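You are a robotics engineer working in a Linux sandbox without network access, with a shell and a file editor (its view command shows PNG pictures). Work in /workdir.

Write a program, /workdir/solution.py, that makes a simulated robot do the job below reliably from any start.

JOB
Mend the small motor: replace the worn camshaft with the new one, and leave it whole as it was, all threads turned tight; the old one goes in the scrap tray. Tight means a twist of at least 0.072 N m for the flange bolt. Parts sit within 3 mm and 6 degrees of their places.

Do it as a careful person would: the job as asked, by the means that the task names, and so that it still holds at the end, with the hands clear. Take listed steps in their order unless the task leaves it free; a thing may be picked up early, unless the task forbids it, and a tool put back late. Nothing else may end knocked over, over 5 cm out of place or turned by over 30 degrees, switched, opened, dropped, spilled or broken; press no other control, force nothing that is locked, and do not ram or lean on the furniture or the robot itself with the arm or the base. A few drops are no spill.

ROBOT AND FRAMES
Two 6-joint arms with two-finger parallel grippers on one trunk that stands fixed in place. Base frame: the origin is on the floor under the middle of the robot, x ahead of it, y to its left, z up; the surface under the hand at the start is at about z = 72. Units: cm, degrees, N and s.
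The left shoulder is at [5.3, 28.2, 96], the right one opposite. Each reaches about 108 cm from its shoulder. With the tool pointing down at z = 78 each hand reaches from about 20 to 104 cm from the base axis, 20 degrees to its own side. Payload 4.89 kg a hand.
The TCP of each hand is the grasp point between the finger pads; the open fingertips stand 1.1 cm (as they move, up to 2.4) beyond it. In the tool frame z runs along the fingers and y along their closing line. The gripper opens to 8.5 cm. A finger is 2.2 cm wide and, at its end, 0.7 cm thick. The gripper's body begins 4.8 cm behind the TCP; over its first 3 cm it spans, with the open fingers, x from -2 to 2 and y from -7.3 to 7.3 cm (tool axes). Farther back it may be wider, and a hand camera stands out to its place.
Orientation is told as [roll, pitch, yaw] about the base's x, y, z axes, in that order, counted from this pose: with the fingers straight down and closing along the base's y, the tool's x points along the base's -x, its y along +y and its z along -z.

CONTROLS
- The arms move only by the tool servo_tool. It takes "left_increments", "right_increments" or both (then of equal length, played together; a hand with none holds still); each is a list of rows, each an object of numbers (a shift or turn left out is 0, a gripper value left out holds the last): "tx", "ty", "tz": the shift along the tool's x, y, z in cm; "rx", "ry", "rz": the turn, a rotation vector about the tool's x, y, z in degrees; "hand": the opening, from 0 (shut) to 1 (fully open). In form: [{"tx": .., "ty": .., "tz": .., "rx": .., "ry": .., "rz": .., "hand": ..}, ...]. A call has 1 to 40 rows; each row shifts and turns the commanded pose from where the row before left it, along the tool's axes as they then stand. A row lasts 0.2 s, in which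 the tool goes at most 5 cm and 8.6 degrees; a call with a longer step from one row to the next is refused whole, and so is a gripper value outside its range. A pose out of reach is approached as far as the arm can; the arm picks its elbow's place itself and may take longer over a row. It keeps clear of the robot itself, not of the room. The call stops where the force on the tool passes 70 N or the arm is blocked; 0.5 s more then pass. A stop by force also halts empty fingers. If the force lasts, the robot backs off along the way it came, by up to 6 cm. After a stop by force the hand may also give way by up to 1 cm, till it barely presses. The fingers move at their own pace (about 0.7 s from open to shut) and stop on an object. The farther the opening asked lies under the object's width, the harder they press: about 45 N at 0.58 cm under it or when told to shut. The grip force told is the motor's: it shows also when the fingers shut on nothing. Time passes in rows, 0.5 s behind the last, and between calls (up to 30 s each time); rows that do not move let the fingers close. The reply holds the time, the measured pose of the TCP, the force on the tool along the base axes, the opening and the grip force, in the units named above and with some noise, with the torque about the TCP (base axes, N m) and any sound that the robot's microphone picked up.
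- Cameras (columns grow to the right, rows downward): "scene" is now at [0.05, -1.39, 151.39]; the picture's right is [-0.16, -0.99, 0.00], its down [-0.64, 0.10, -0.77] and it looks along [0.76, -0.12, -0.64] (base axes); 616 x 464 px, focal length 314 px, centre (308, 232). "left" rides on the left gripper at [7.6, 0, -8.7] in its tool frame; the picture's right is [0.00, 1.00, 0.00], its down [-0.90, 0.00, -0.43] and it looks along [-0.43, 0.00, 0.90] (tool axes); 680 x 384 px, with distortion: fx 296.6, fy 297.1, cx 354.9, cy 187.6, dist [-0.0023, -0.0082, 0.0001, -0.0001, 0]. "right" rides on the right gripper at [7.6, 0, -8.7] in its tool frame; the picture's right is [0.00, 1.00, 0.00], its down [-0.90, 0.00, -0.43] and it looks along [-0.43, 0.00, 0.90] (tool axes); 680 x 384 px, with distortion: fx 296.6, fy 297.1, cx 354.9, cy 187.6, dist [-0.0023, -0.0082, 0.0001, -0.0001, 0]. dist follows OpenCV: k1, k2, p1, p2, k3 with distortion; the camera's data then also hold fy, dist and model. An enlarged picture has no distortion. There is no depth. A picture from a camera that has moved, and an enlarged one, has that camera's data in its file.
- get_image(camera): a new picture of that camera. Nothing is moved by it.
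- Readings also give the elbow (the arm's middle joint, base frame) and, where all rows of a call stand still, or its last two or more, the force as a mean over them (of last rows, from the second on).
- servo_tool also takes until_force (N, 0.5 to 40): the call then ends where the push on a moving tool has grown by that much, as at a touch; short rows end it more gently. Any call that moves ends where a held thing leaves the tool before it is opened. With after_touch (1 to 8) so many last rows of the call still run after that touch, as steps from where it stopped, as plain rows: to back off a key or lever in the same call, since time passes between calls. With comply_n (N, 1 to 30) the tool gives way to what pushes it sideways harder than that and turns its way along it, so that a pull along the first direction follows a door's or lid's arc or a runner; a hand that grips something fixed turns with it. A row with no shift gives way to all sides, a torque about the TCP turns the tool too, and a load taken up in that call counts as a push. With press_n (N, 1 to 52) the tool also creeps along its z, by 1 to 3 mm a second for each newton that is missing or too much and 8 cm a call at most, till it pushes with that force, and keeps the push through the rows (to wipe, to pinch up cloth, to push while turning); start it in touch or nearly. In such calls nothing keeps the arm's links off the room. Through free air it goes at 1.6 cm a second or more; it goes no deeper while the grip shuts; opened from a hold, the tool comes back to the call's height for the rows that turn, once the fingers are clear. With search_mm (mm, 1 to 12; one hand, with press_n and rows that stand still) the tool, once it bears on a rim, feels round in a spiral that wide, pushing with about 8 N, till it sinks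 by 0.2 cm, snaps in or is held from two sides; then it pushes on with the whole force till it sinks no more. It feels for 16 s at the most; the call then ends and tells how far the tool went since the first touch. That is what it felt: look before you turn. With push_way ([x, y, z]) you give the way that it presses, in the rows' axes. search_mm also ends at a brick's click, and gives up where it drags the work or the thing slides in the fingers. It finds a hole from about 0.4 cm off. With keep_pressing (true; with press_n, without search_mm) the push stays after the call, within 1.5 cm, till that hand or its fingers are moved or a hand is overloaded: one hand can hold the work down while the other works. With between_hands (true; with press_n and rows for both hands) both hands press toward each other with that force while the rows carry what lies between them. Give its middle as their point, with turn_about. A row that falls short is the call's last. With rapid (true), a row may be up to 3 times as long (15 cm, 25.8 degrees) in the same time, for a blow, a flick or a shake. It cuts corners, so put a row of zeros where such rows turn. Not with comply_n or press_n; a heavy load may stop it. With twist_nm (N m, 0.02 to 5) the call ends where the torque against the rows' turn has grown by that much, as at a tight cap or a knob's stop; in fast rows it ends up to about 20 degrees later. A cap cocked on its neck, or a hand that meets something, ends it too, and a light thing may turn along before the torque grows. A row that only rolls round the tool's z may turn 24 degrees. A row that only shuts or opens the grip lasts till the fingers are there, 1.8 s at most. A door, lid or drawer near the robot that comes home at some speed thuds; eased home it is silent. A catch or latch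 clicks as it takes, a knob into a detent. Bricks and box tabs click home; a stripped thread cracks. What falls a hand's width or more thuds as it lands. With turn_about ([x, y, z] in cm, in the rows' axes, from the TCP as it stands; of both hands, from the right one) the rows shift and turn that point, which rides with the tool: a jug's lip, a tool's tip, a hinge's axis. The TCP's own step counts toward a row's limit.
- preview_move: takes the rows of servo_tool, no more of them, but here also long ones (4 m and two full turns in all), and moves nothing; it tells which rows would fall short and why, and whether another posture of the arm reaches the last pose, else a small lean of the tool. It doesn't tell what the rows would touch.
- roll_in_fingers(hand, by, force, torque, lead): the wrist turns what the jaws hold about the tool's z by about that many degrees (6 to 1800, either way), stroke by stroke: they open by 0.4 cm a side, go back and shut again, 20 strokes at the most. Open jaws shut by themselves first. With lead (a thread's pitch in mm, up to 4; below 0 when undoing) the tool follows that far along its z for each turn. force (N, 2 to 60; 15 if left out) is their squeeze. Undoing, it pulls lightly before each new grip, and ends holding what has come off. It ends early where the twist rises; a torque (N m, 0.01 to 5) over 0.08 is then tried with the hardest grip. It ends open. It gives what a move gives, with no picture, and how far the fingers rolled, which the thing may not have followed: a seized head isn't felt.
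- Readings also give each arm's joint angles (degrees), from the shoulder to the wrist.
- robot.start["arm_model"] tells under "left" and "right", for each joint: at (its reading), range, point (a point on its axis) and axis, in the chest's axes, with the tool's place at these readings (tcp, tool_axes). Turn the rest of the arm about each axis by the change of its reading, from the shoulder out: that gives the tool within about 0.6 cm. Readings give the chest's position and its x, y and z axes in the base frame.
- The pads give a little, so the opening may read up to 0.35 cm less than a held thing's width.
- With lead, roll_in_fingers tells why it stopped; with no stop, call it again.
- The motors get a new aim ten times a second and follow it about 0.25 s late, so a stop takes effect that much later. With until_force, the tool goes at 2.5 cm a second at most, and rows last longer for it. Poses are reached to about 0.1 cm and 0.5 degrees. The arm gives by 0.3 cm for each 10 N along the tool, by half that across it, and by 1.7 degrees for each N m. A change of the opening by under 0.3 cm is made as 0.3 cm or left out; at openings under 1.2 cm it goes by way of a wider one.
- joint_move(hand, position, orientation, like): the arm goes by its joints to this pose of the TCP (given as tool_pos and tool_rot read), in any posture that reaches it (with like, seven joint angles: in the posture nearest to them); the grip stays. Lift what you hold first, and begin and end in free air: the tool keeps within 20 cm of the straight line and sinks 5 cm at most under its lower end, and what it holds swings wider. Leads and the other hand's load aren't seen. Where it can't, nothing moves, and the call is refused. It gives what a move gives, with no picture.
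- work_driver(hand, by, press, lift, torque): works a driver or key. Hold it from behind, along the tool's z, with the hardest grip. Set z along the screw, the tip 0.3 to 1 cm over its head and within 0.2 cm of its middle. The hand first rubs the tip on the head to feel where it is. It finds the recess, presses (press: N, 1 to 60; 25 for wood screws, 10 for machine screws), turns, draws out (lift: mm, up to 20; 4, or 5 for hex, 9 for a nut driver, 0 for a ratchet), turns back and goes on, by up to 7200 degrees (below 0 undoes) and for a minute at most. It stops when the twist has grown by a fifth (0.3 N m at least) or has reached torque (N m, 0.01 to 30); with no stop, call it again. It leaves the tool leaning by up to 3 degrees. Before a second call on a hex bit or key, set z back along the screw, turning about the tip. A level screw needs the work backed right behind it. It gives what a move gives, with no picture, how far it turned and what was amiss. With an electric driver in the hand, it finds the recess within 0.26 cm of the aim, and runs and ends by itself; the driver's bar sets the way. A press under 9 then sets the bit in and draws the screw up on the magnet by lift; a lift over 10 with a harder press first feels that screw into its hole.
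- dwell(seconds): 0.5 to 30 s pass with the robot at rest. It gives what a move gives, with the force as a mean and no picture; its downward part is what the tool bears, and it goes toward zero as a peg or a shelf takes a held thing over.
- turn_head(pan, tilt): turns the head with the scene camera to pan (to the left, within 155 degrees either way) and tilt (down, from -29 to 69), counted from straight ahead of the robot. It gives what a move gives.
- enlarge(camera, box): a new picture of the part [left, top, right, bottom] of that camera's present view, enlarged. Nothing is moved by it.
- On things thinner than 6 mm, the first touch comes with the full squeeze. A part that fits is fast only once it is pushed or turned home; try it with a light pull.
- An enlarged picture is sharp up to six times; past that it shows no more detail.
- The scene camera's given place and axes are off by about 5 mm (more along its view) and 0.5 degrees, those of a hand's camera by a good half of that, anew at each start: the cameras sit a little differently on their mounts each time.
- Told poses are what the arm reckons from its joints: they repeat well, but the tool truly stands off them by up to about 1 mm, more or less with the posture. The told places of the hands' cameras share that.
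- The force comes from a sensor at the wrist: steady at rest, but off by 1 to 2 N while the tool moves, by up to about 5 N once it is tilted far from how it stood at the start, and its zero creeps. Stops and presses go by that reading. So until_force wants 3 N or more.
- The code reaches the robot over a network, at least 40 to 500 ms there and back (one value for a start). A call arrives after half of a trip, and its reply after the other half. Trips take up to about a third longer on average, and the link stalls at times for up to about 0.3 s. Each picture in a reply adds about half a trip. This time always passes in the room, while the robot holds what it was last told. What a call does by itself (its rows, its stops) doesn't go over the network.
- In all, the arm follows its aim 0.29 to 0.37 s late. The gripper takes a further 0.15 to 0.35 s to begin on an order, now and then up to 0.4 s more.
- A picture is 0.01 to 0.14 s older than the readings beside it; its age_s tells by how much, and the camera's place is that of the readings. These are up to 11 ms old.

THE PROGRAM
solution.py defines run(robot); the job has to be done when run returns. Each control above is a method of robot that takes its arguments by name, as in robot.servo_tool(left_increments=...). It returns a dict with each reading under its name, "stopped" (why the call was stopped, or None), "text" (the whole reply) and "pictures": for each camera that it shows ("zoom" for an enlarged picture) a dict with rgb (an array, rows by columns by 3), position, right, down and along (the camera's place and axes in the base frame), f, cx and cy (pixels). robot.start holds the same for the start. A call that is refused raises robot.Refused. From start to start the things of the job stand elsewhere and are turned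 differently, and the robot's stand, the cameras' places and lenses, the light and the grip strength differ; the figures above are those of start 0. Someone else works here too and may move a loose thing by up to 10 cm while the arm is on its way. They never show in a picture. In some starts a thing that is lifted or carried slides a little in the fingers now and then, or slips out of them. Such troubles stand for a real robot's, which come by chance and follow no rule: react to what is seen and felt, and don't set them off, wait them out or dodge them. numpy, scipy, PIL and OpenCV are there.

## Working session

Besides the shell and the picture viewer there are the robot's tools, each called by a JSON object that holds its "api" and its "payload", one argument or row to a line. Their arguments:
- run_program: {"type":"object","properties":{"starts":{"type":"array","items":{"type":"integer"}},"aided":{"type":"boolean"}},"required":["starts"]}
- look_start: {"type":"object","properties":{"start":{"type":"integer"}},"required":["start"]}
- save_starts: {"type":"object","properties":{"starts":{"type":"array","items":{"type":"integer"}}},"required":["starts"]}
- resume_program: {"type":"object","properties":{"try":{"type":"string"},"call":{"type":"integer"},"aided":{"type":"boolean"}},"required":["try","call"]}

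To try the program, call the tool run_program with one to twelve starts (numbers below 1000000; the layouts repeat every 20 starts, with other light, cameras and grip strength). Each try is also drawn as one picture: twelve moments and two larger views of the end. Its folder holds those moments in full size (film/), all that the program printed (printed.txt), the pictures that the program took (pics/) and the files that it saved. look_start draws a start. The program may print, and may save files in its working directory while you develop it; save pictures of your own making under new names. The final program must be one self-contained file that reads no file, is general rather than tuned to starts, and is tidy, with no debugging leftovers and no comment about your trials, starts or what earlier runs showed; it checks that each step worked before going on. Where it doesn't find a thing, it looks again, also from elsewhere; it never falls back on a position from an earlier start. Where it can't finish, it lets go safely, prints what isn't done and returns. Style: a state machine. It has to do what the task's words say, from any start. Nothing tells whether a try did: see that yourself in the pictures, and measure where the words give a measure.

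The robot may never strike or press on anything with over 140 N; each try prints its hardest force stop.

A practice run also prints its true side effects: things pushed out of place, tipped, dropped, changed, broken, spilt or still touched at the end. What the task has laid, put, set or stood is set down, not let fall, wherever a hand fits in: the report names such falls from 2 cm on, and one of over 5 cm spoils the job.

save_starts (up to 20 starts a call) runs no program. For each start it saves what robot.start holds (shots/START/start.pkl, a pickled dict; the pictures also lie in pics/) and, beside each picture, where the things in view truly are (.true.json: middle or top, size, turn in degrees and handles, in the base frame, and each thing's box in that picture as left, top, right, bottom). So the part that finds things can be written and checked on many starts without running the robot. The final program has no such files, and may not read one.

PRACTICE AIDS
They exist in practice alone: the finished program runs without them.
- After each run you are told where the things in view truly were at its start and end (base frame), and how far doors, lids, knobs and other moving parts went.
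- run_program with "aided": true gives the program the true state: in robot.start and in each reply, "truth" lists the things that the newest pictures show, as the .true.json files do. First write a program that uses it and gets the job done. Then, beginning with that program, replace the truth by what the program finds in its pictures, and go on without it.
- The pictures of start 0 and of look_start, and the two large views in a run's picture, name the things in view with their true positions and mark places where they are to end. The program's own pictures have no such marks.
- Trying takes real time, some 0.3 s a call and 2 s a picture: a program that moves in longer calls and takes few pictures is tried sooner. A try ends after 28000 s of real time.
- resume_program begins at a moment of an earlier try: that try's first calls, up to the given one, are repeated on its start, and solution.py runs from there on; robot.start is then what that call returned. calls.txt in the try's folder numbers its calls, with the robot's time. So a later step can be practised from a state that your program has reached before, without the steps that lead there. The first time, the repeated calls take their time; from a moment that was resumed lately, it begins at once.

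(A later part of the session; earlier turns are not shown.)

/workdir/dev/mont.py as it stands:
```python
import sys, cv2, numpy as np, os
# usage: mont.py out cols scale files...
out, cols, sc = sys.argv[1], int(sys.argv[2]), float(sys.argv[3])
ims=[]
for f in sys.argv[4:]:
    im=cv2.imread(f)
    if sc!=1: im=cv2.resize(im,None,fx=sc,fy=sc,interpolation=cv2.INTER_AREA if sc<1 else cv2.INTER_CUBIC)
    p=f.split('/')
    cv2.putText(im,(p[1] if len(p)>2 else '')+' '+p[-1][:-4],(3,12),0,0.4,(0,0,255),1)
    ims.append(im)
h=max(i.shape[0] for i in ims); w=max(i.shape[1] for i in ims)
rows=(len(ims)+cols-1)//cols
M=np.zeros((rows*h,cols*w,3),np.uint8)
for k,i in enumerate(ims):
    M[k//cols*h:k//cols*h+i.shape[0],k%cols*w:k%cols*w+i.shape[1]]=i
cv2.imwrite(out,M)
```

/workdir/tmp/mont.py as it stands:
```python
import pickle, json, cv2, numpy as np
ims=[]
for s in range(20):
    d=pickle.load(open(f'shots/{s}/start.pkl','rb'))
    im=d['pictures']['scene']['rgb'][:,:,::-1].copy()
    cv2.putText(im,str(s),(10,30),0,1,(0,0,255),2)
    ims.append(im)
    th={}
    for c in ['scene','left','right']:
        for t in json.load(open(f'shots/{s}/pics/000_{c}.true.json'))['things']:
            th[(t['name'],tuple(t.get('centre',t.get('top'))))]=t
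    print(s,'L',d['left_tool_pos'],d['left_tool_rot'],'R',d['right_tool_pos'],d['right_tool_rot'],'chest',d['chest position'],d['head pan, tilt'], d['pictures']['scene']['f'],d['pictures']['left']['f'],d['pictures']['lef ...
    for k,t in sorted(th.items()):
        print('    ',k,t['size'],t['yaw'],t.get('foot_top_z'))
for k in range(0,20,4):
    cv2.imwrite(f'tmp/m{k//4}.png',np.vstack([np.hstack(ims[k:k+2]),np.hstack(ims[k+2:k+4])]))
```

```bash
cd /workdir && ls runs/008_start0/pics | grep png | tr '\n' ' '; echo; head -50 runs/008_start0/log.txt | cut -c1-400; ls shots/0 shots/0/pics
```

```text
000_left.png 000_right.png 000_scene.png 001_scene.png 002_zoom.png 003_zoom.png 008_right.png 010_right.png 013_right.png 021_right.png 026_left.png 028_left.png 031_left.png 040_zoom.png 068_zoom.png 071_zoom.png 077_zoom.png 078_left.png 087_zoom.png 111_zoom.png 113_zoom.png 120_zoom.png 121_left.png 129_zoom.png 153_zoom.png 155_zoom.png 161_zoom.png 162_left.png 170_zoom.png 194_zoom.png 196_zoom.png 203_zoom.png 204_left.png 212_left.png 218_left.png 220_left.png 227_left.png 230_left.png 232_zoom.png 234_right.png 235_zoom.png 237_zoom.png 238_right.png 241_zoom.png 243_zoom.png 251_zoom.png 257_zoom.png 263_right.png 264_zoom.png 269_scene.png 274_right.png 275_zoom.png 277_zoom.png 282_right.png 283_zoom.png 289_zoom.png 294_zoom.png 295_right.png 296_zoom.png 300_zoom.png 304_zoom.png 306_right.png 309_zoom.png 319_zoom.png 324_zoom.png 329_left.png 337_left.png 341_left.png 342_zoom.png 347_zoom.png 359_zoom.png 
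[8.9|10] calib r tip[80.26 6.05 97.02] lean[0.8 -1.7] y24.3 F[-0.2 -0.6 0.3] T[0.08 -0.04 0.01] gap 8.51 gf 0.1
[11.8|13] calib r tip[80.25 5.99 96.98] lean[0.5 -2.0] y134.2 F[-0.4 -0.4 -0.1] T[0.06 -0.06 0.02] gap 8.51 gf 0.0
[15.7|18] calib r tip[80.26 6.03 97.03] lean[0.8 -1.6] y-85.7 F[-0.1 0.1 0.5] T[0.01 -0.02 0.02] gap 8.51 gf 0.1
[23.7|33] touch top r tip[80.32 6.03 92.02] lean[0.6 -1.9] y24.0 F[0.1 -0.4 0.6] T[0.06 0.03 0.03] gap 0.0 gf 33.0
       stopped in row 13 (right hand): force
[36.6|49] calib l tip[80.26 6.04 96.98] lean[0.0 0.1] y-16.4 F[-0.2 0.2 -0.3] T[-0.03 -0.02 -0.01] gap 8.51 gf 0.0
[39.5|53] calib l tip[80.26 6.03 96.98] lean[-0.0 0.1] y93.5 F[-0.5 0.3 0.2] T[-0.06 -0.07 0.0] gap 8.51 gf 0.1
[43.3|58] calib l tip[80.31 5.99 96.99] lean[-0.0 0.1] y-126.5 F[0.7 0.1 -0.2] T[-0.01 0.09 -0.01] gap 8.51 gf 0.0
[51.3|73] touch top l tip[80.35 6.09 91.96] lean[-0.1 0.0] y-16.7 F[0.5 -0.1 0.7] T[0.04 0.07 0.0] gap 0.0 gf 36.4
       stopped in row 12 (left hand): force
== out A
[59.5|85] at l tip[72.81 12.63 88.04] lean[0.0 0.2] y-30.1 F[-0.4 0.1 -0.3] T[-0.01 -0.04 0.01] gap 2.49 gf 0.0
        bolt [72.8, 12.6, 86.1] inhand [-0.01, -0.03, 1.94] yaw -90.0 rel -60 tilt 0
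[123.6|334] pull 7 l tip[72.77 12.64 89.4] lean[-0.1 0.2] y137.1 F[0.2 -0.3 -0.7] T[0.03 0.03 -0.01] gap 1.2 gf 38.4
[129.4|354] free l tip[72.72 12.64 89.09] lean[0.0 -0.0] y-13.0 F[-0.2 0.4 0.3] T[-0.04 -0.03 0.01] gap 1.2 gf 38.3
        bolt [72.8, 12.6, 86.9] inhand [-0.09, -0.02, 2.19] yaw 167.0 rel -180 tilt 0
[136.1|369] regrip l tip[72.77 12.6 88.72] lean[-0.2 -1.3] y-13.1 F[-0.7 -0.4 2.7] T[0.03 -0.08 0.0] gap 1.2 gf 44.8
        bolt [72.8, 12.6, 86.9] inhand [0.02, 0.0, 1.82] yaw 167.0 rel -180 tilt 0
[139.6|381] lift l tip[72.78 12.71 93.49] lean[-0.2 -1.2] y-13.1 F[0.2 0.4 -0.8] T[-0.06 0.03 -0.02] gap 1.2 gf 44.6
        bolt [72.8, 12.7, 91.7] inhand [0.02, -0.01, 1.79] yaw 167.0 rel -180 tilt 0
[145.2|392] mid l tip[88.43 32.96 97.4] lean[-0.4 -0.0] y2.9 F[0.1 -0.1 -0.6] T[0.0 0.01 0.01] gap 1.2 gf 44.8
        bolt [88.4, 32.9, 95.6] inhand [0.03, -0.05, 1.8] yaw -177.0 rel -180 tilt 1
[149.2|400] over l tip[97.49 33.0 82.11] lean[0.3 -1.5] y2.9 F[-0.4 -0.5 -0.1] T[0.06 -0.06 0.0] gap 1.2 gf 45.0
        bolt [97.5, 33.0, 80.3] inhand [0.04, -0.01, 1.81] yaw -177.0 rel -180 tilt 0
[154.4|411] in l tip[97.51 33.01 78.2] lean[0.3 -1.5] y2.9 F[0.0 -0.4 0.7] T[0.04 0.0 0.01] gap 1.2 gf 45.0
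       stopped in row 15 (left hand): force
        bolt [97.5, 33.0, 76.4] inhand [0.06, -0.02, 1.8] yaw -177.0 rel -180 tilt 0
== out D
[169.4|430] at l tip[86.19 14.03 88.0] lean[0.4 -0.1] y-30.3 F[-0.3 -0.1 0.4] T[0.0 -0.04 0.0] gap 2.49 gf 0.1
        bolt [86.1, 14.1, 86.1] inhand [0.12, 0.0, 1.9] yaw -90.0 rel -60 tilt 0
[232.3|629] pull 7 l tip[86.14 14.05 89.32] lean[0.5 0.1] y139.9 F[0.2 -0.3 -0.4] T[0.01 0.05 0.0] gap 1.2 gf 38.3
[238.1|645] free l tip[86.12 14.05 89.0] lean[0.2 0.3] y-10.1 F[0.0 -0.2 -0.4] T[0.02 0.01 -0.01] gap 1.2 gf 38.4
        bolt [86.1, 14.0, 86.9] inhand [-0.0, -0.05, 2.1] yaw 170.0 rel -180 tilt 0
[242.7|654] regrip l tip[86.1 14.05 88.69] lean[-0.3 -2.6] y-10.2 F[0.5 0.0 0.1] T[-0.01 0.08 0.0] gap 1.2 gf 44.8
        bolt [86.1, 14.0, 86.9] inhand [0.07, -0.05, 1.79] yaw 170.0 rel -180 tilt 0
[246.2|664] lift l tip[86.12 14.06 93.46] lean[-0.3 -2.6] y-10.2 F[0.2 -0.8 -0.4] T[0.11 0.02 0.0] gap 1.2 gf 44.8
        bolt [86.1, 14.0, 91.7] inhand [0.09, -0.07, 1.76] yaw 170.0 rel -180 tilt 0
[251.2|672] mid l tip[88.54 28.76 97.43] lean[0.1 -0.1] y0.1 F[-0.1 -0.5 -0.2] T[0.06 -0.03 -0.01] gap 1.2 gf 45.1
        bolt [88.5, 28.8, 95.7] inhand [0.05, 0.03, 1.73] yaw -180.0 rel 180 tilt 2
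[256.4|678] over l tip[97.44 28.81 82.12] lean[0.1 -2.8] y0.0 F[-0.1 -0.1 -0.1] T[0.03 -0.02 0.01] gap 1.2 gf 44.6
        bolt [97.5, 28.8, 80.3] inhand [0.03, -0.02, 1.82] yaw -180.0 rel 180 tilt 0
[261.6|686] in l tip[97.53 28.78 78.12] lean[0.1 -2.8] y0.0 F[0.0 0.0 0.7] T[-0.02 -0.01 0.01] gap 1.2 gf 45.1
       stopped in row 15 (left hand): force
        bolt [97.5, 28.8, 76.3] inhand [0.12, 0.01, 1.82] yaw -180.0 rel 180 tilt 0
== out C
[276.9|703] at l tip[88.01 1.79 87.99] lean[-1.2 -3.0] y-29.8 F[0.3 -0.7 -1.3] T[0.08 0.03 -0.01] gap 2.49 gf 0.0
        bolt [88.0, 1.8, 86.1] inhand [0.12, -0.01, 1.89] yaw -90.0 rel -60 tilt 0
[339.3|837] pull 7 l tip[87.93 1.81 89.37] lean[-1.1 -3.0] y132.2 F[-0.1 0.5 -0.3] T[-0.02 0.0 -0.02] gap 1.2 gf 37.8
[345.3|849] free l tip[88.0 1.84 89.08] lean[-1.1 -2.7] y-17.3 F[0.9 0.6 -0.5] T[0.19 -0.12 0.01] gap 1.2 gf 37.8
        bolt [88.0, 1.7, 86.9] inhand [0.07, -0.12, 2.18] yaw 162.0 rel 179 tilt 2
shots/0:
pics
start.pkl

shots/0/pics:
000_left.json
000_left.png
000_left.true.json
000_right.json
000_right.png
000_right.true.json
000_scene.json
000_scene.png
000_scene.true.json
```

```bash
cd /workdir && P=runs/008_start0/pics; python3 dev/mont.py tmp/m1.png 3 1 $P/001_scene.png $P/002_zoom.png $P/003_zoom.png $P/008_right.png $P/010_right.png $P/013_right.png $P/021_right.png $P/026_left.png $P/040_zoom.png; python3 dev/mont.py tmp/m2.png 3 1 $P/068_zoom.png $P/071_zoom.png $P/077_zoom.png $P/078_left.png $P/212_left.png $P/218_left.png $P/220_left.png $P/227_left.png $P/230_left.png $P/234_right.png $P/235_zoom.png $P/237_zoom.png
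```

```text
(no output)
```

View /workdir/tmp/m1.png

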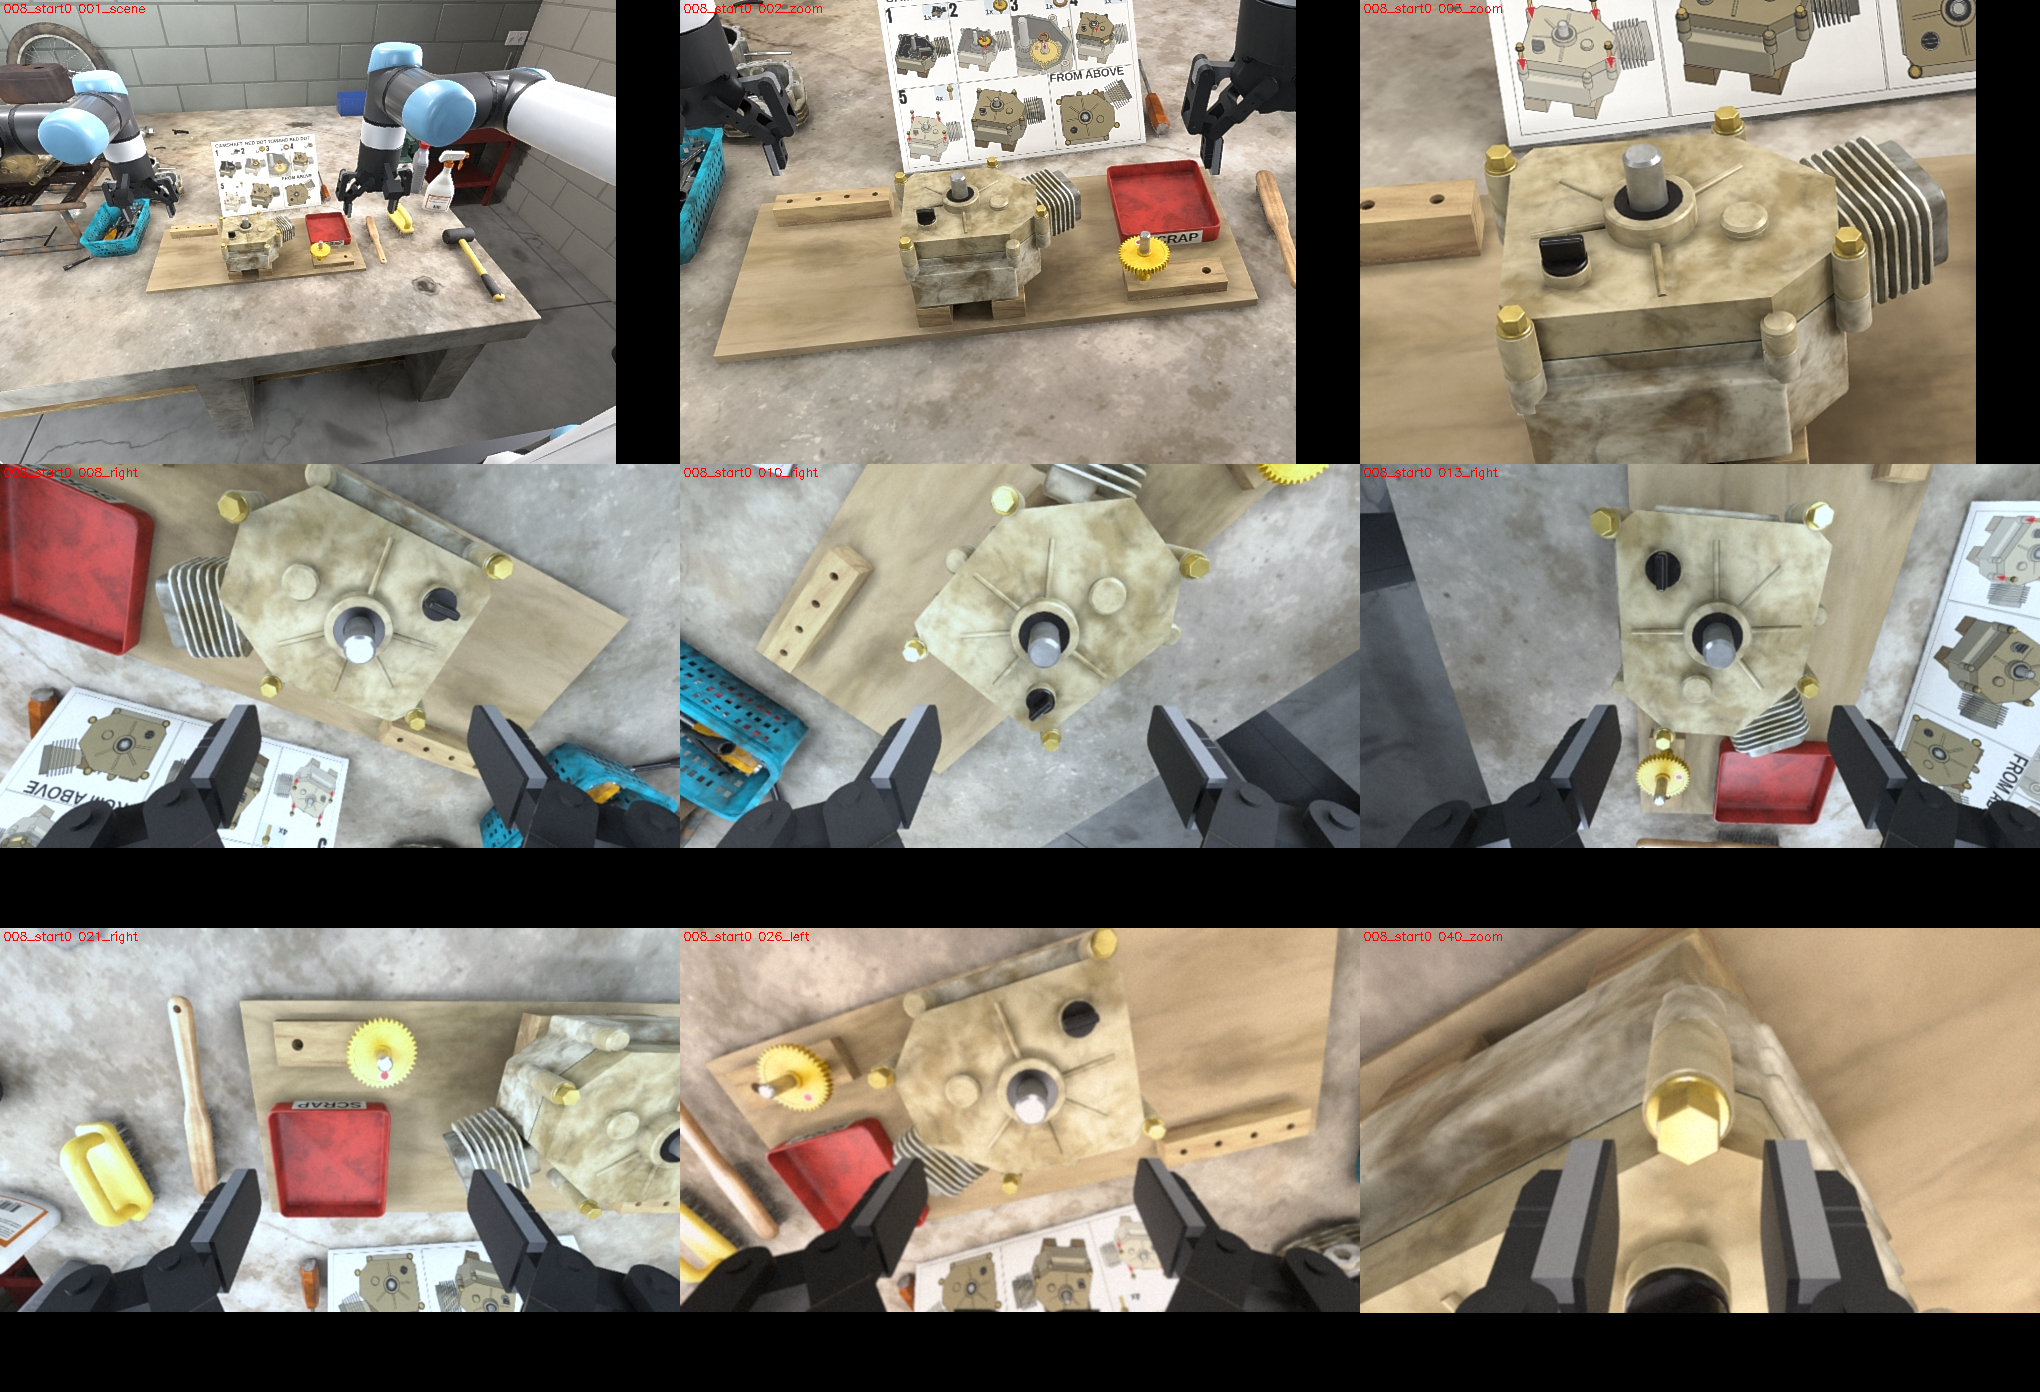

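View /workdir/tmp/m2.png

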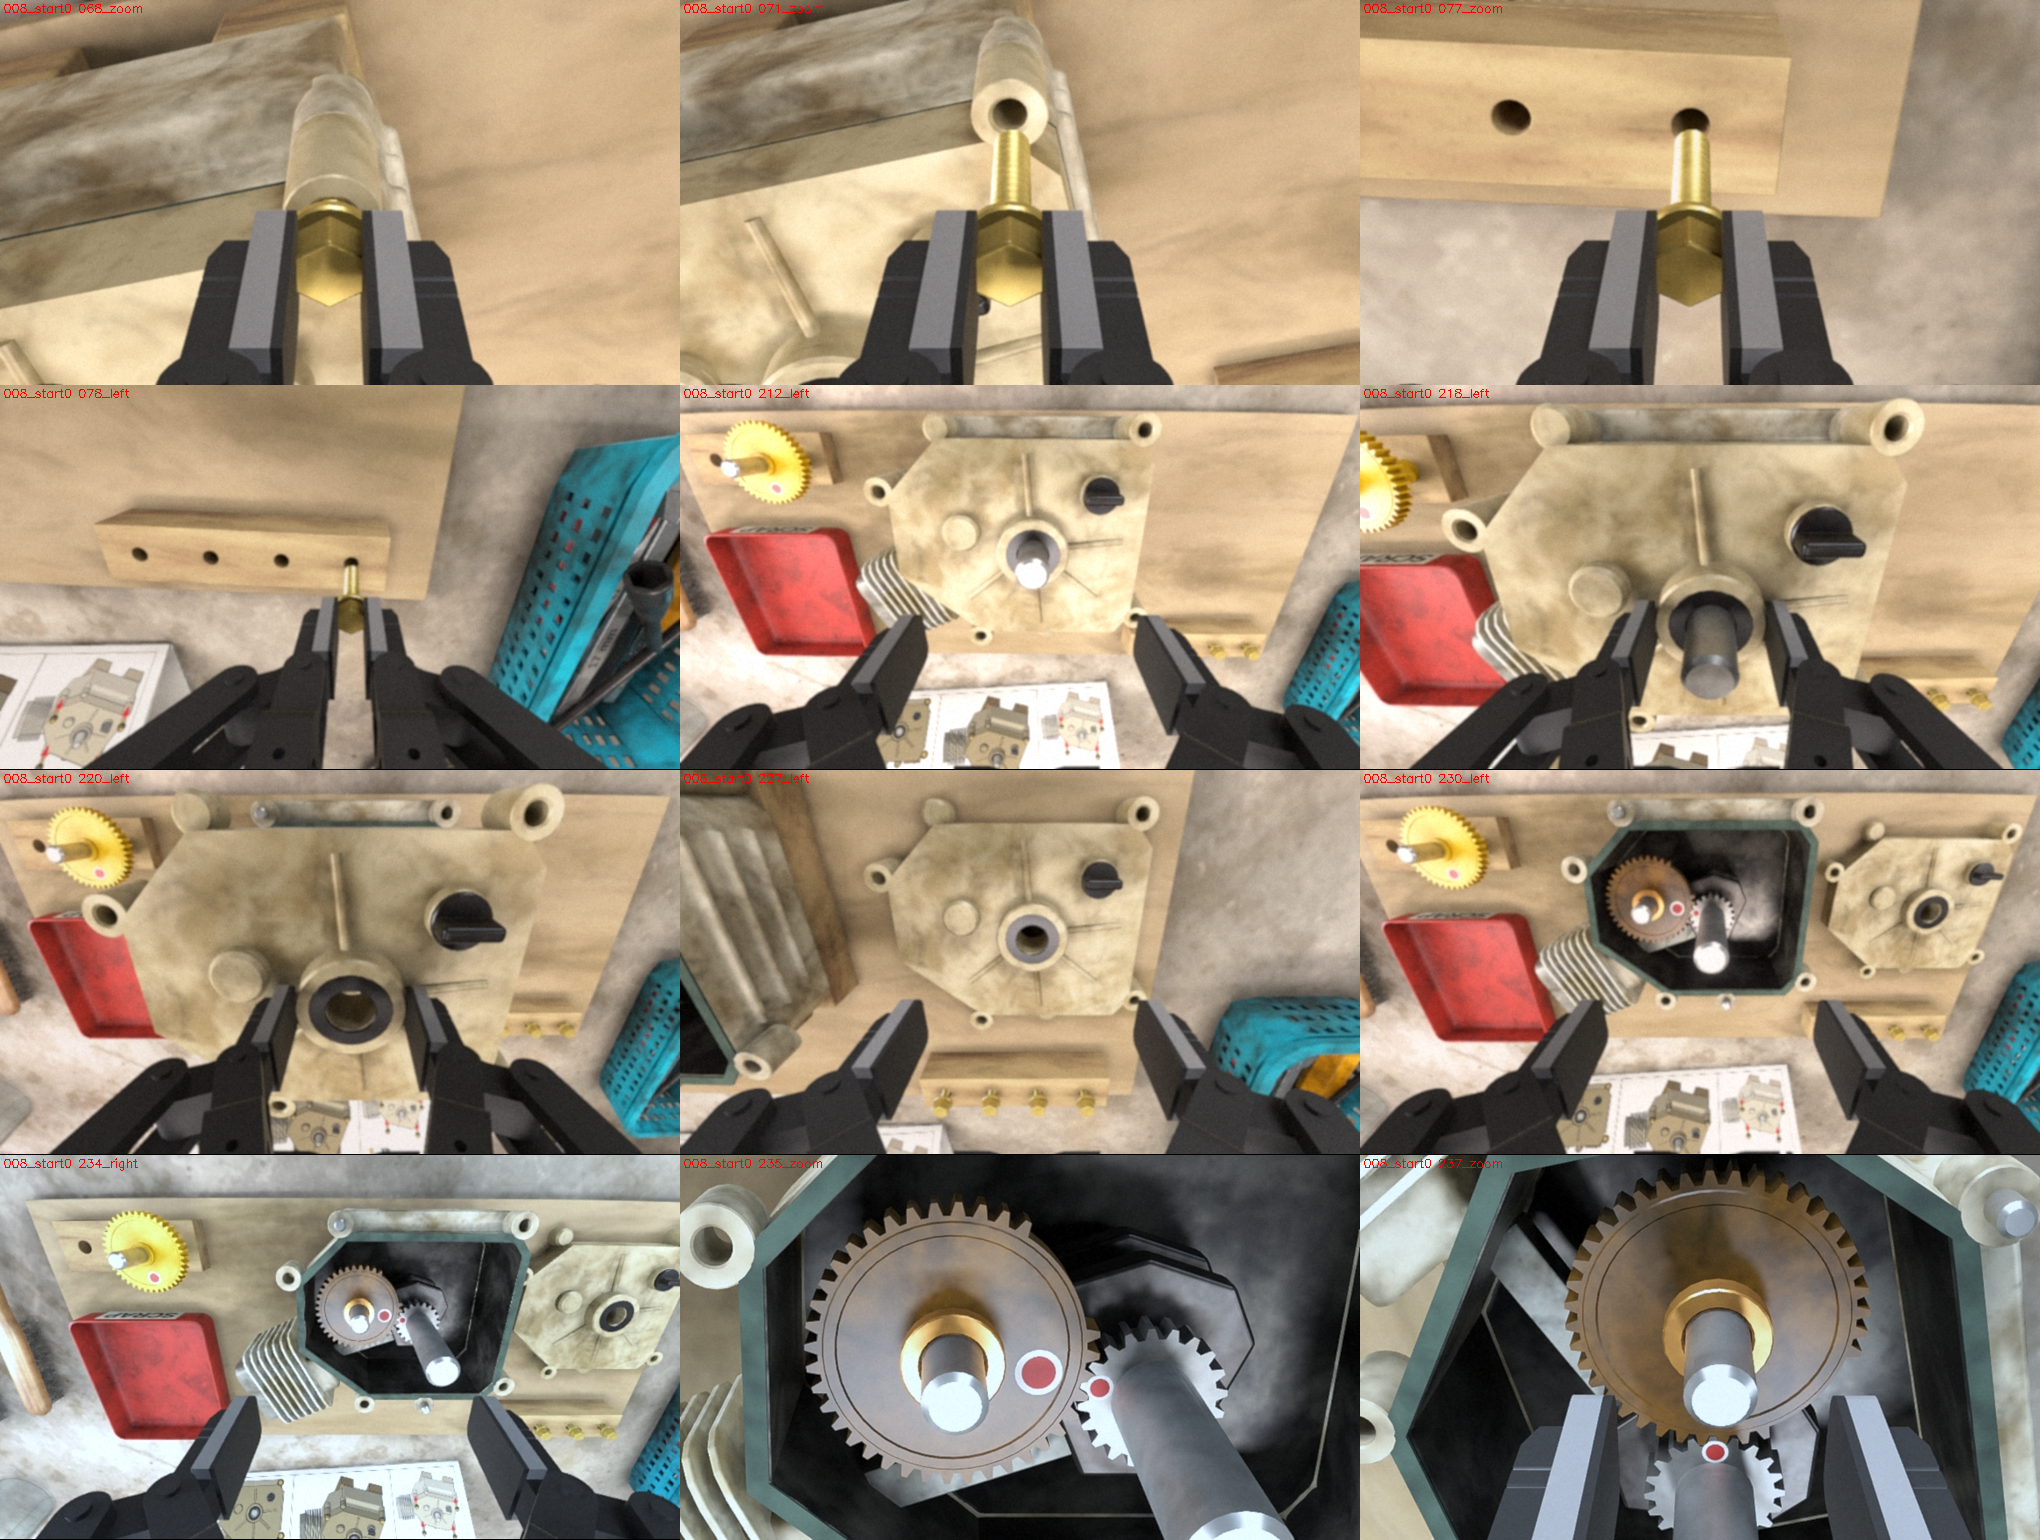

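```bash
cd /workdir && P=runs/008_start0/pics; python3 dev/mont.py tmp/m1.png 4 0.75 $P/241_zoom.png $P/243_zoom.png $P/251_zoom.png $P/257_zoom.png $P/263_right.png $P/274_right.png $P/277_zoom.png $P/282_right.png $P/283_zoom.png $P/289_zoom.png $P/294_zoom.png $P/295_right.png $P/300_zoom.png $P/304_zoom.png $P/306_right.png $P/309_zoom.png $P/319_zoom.png $P/337_left.png $P/347_zoom.png $P/359_zoom.png; python3 dev/mont.py tmp/m2.png 4 0.7 $(for s in 1 4 5 6 7 8 9 10 14 15 19; do ls runs/008_start$s/pics/0[01][0-9]_right.png | sed -n 2p;  ls runs/008_start$s/pics/0[23][0-9]_left.png | head -1; done)
```

```text
(no output)
```

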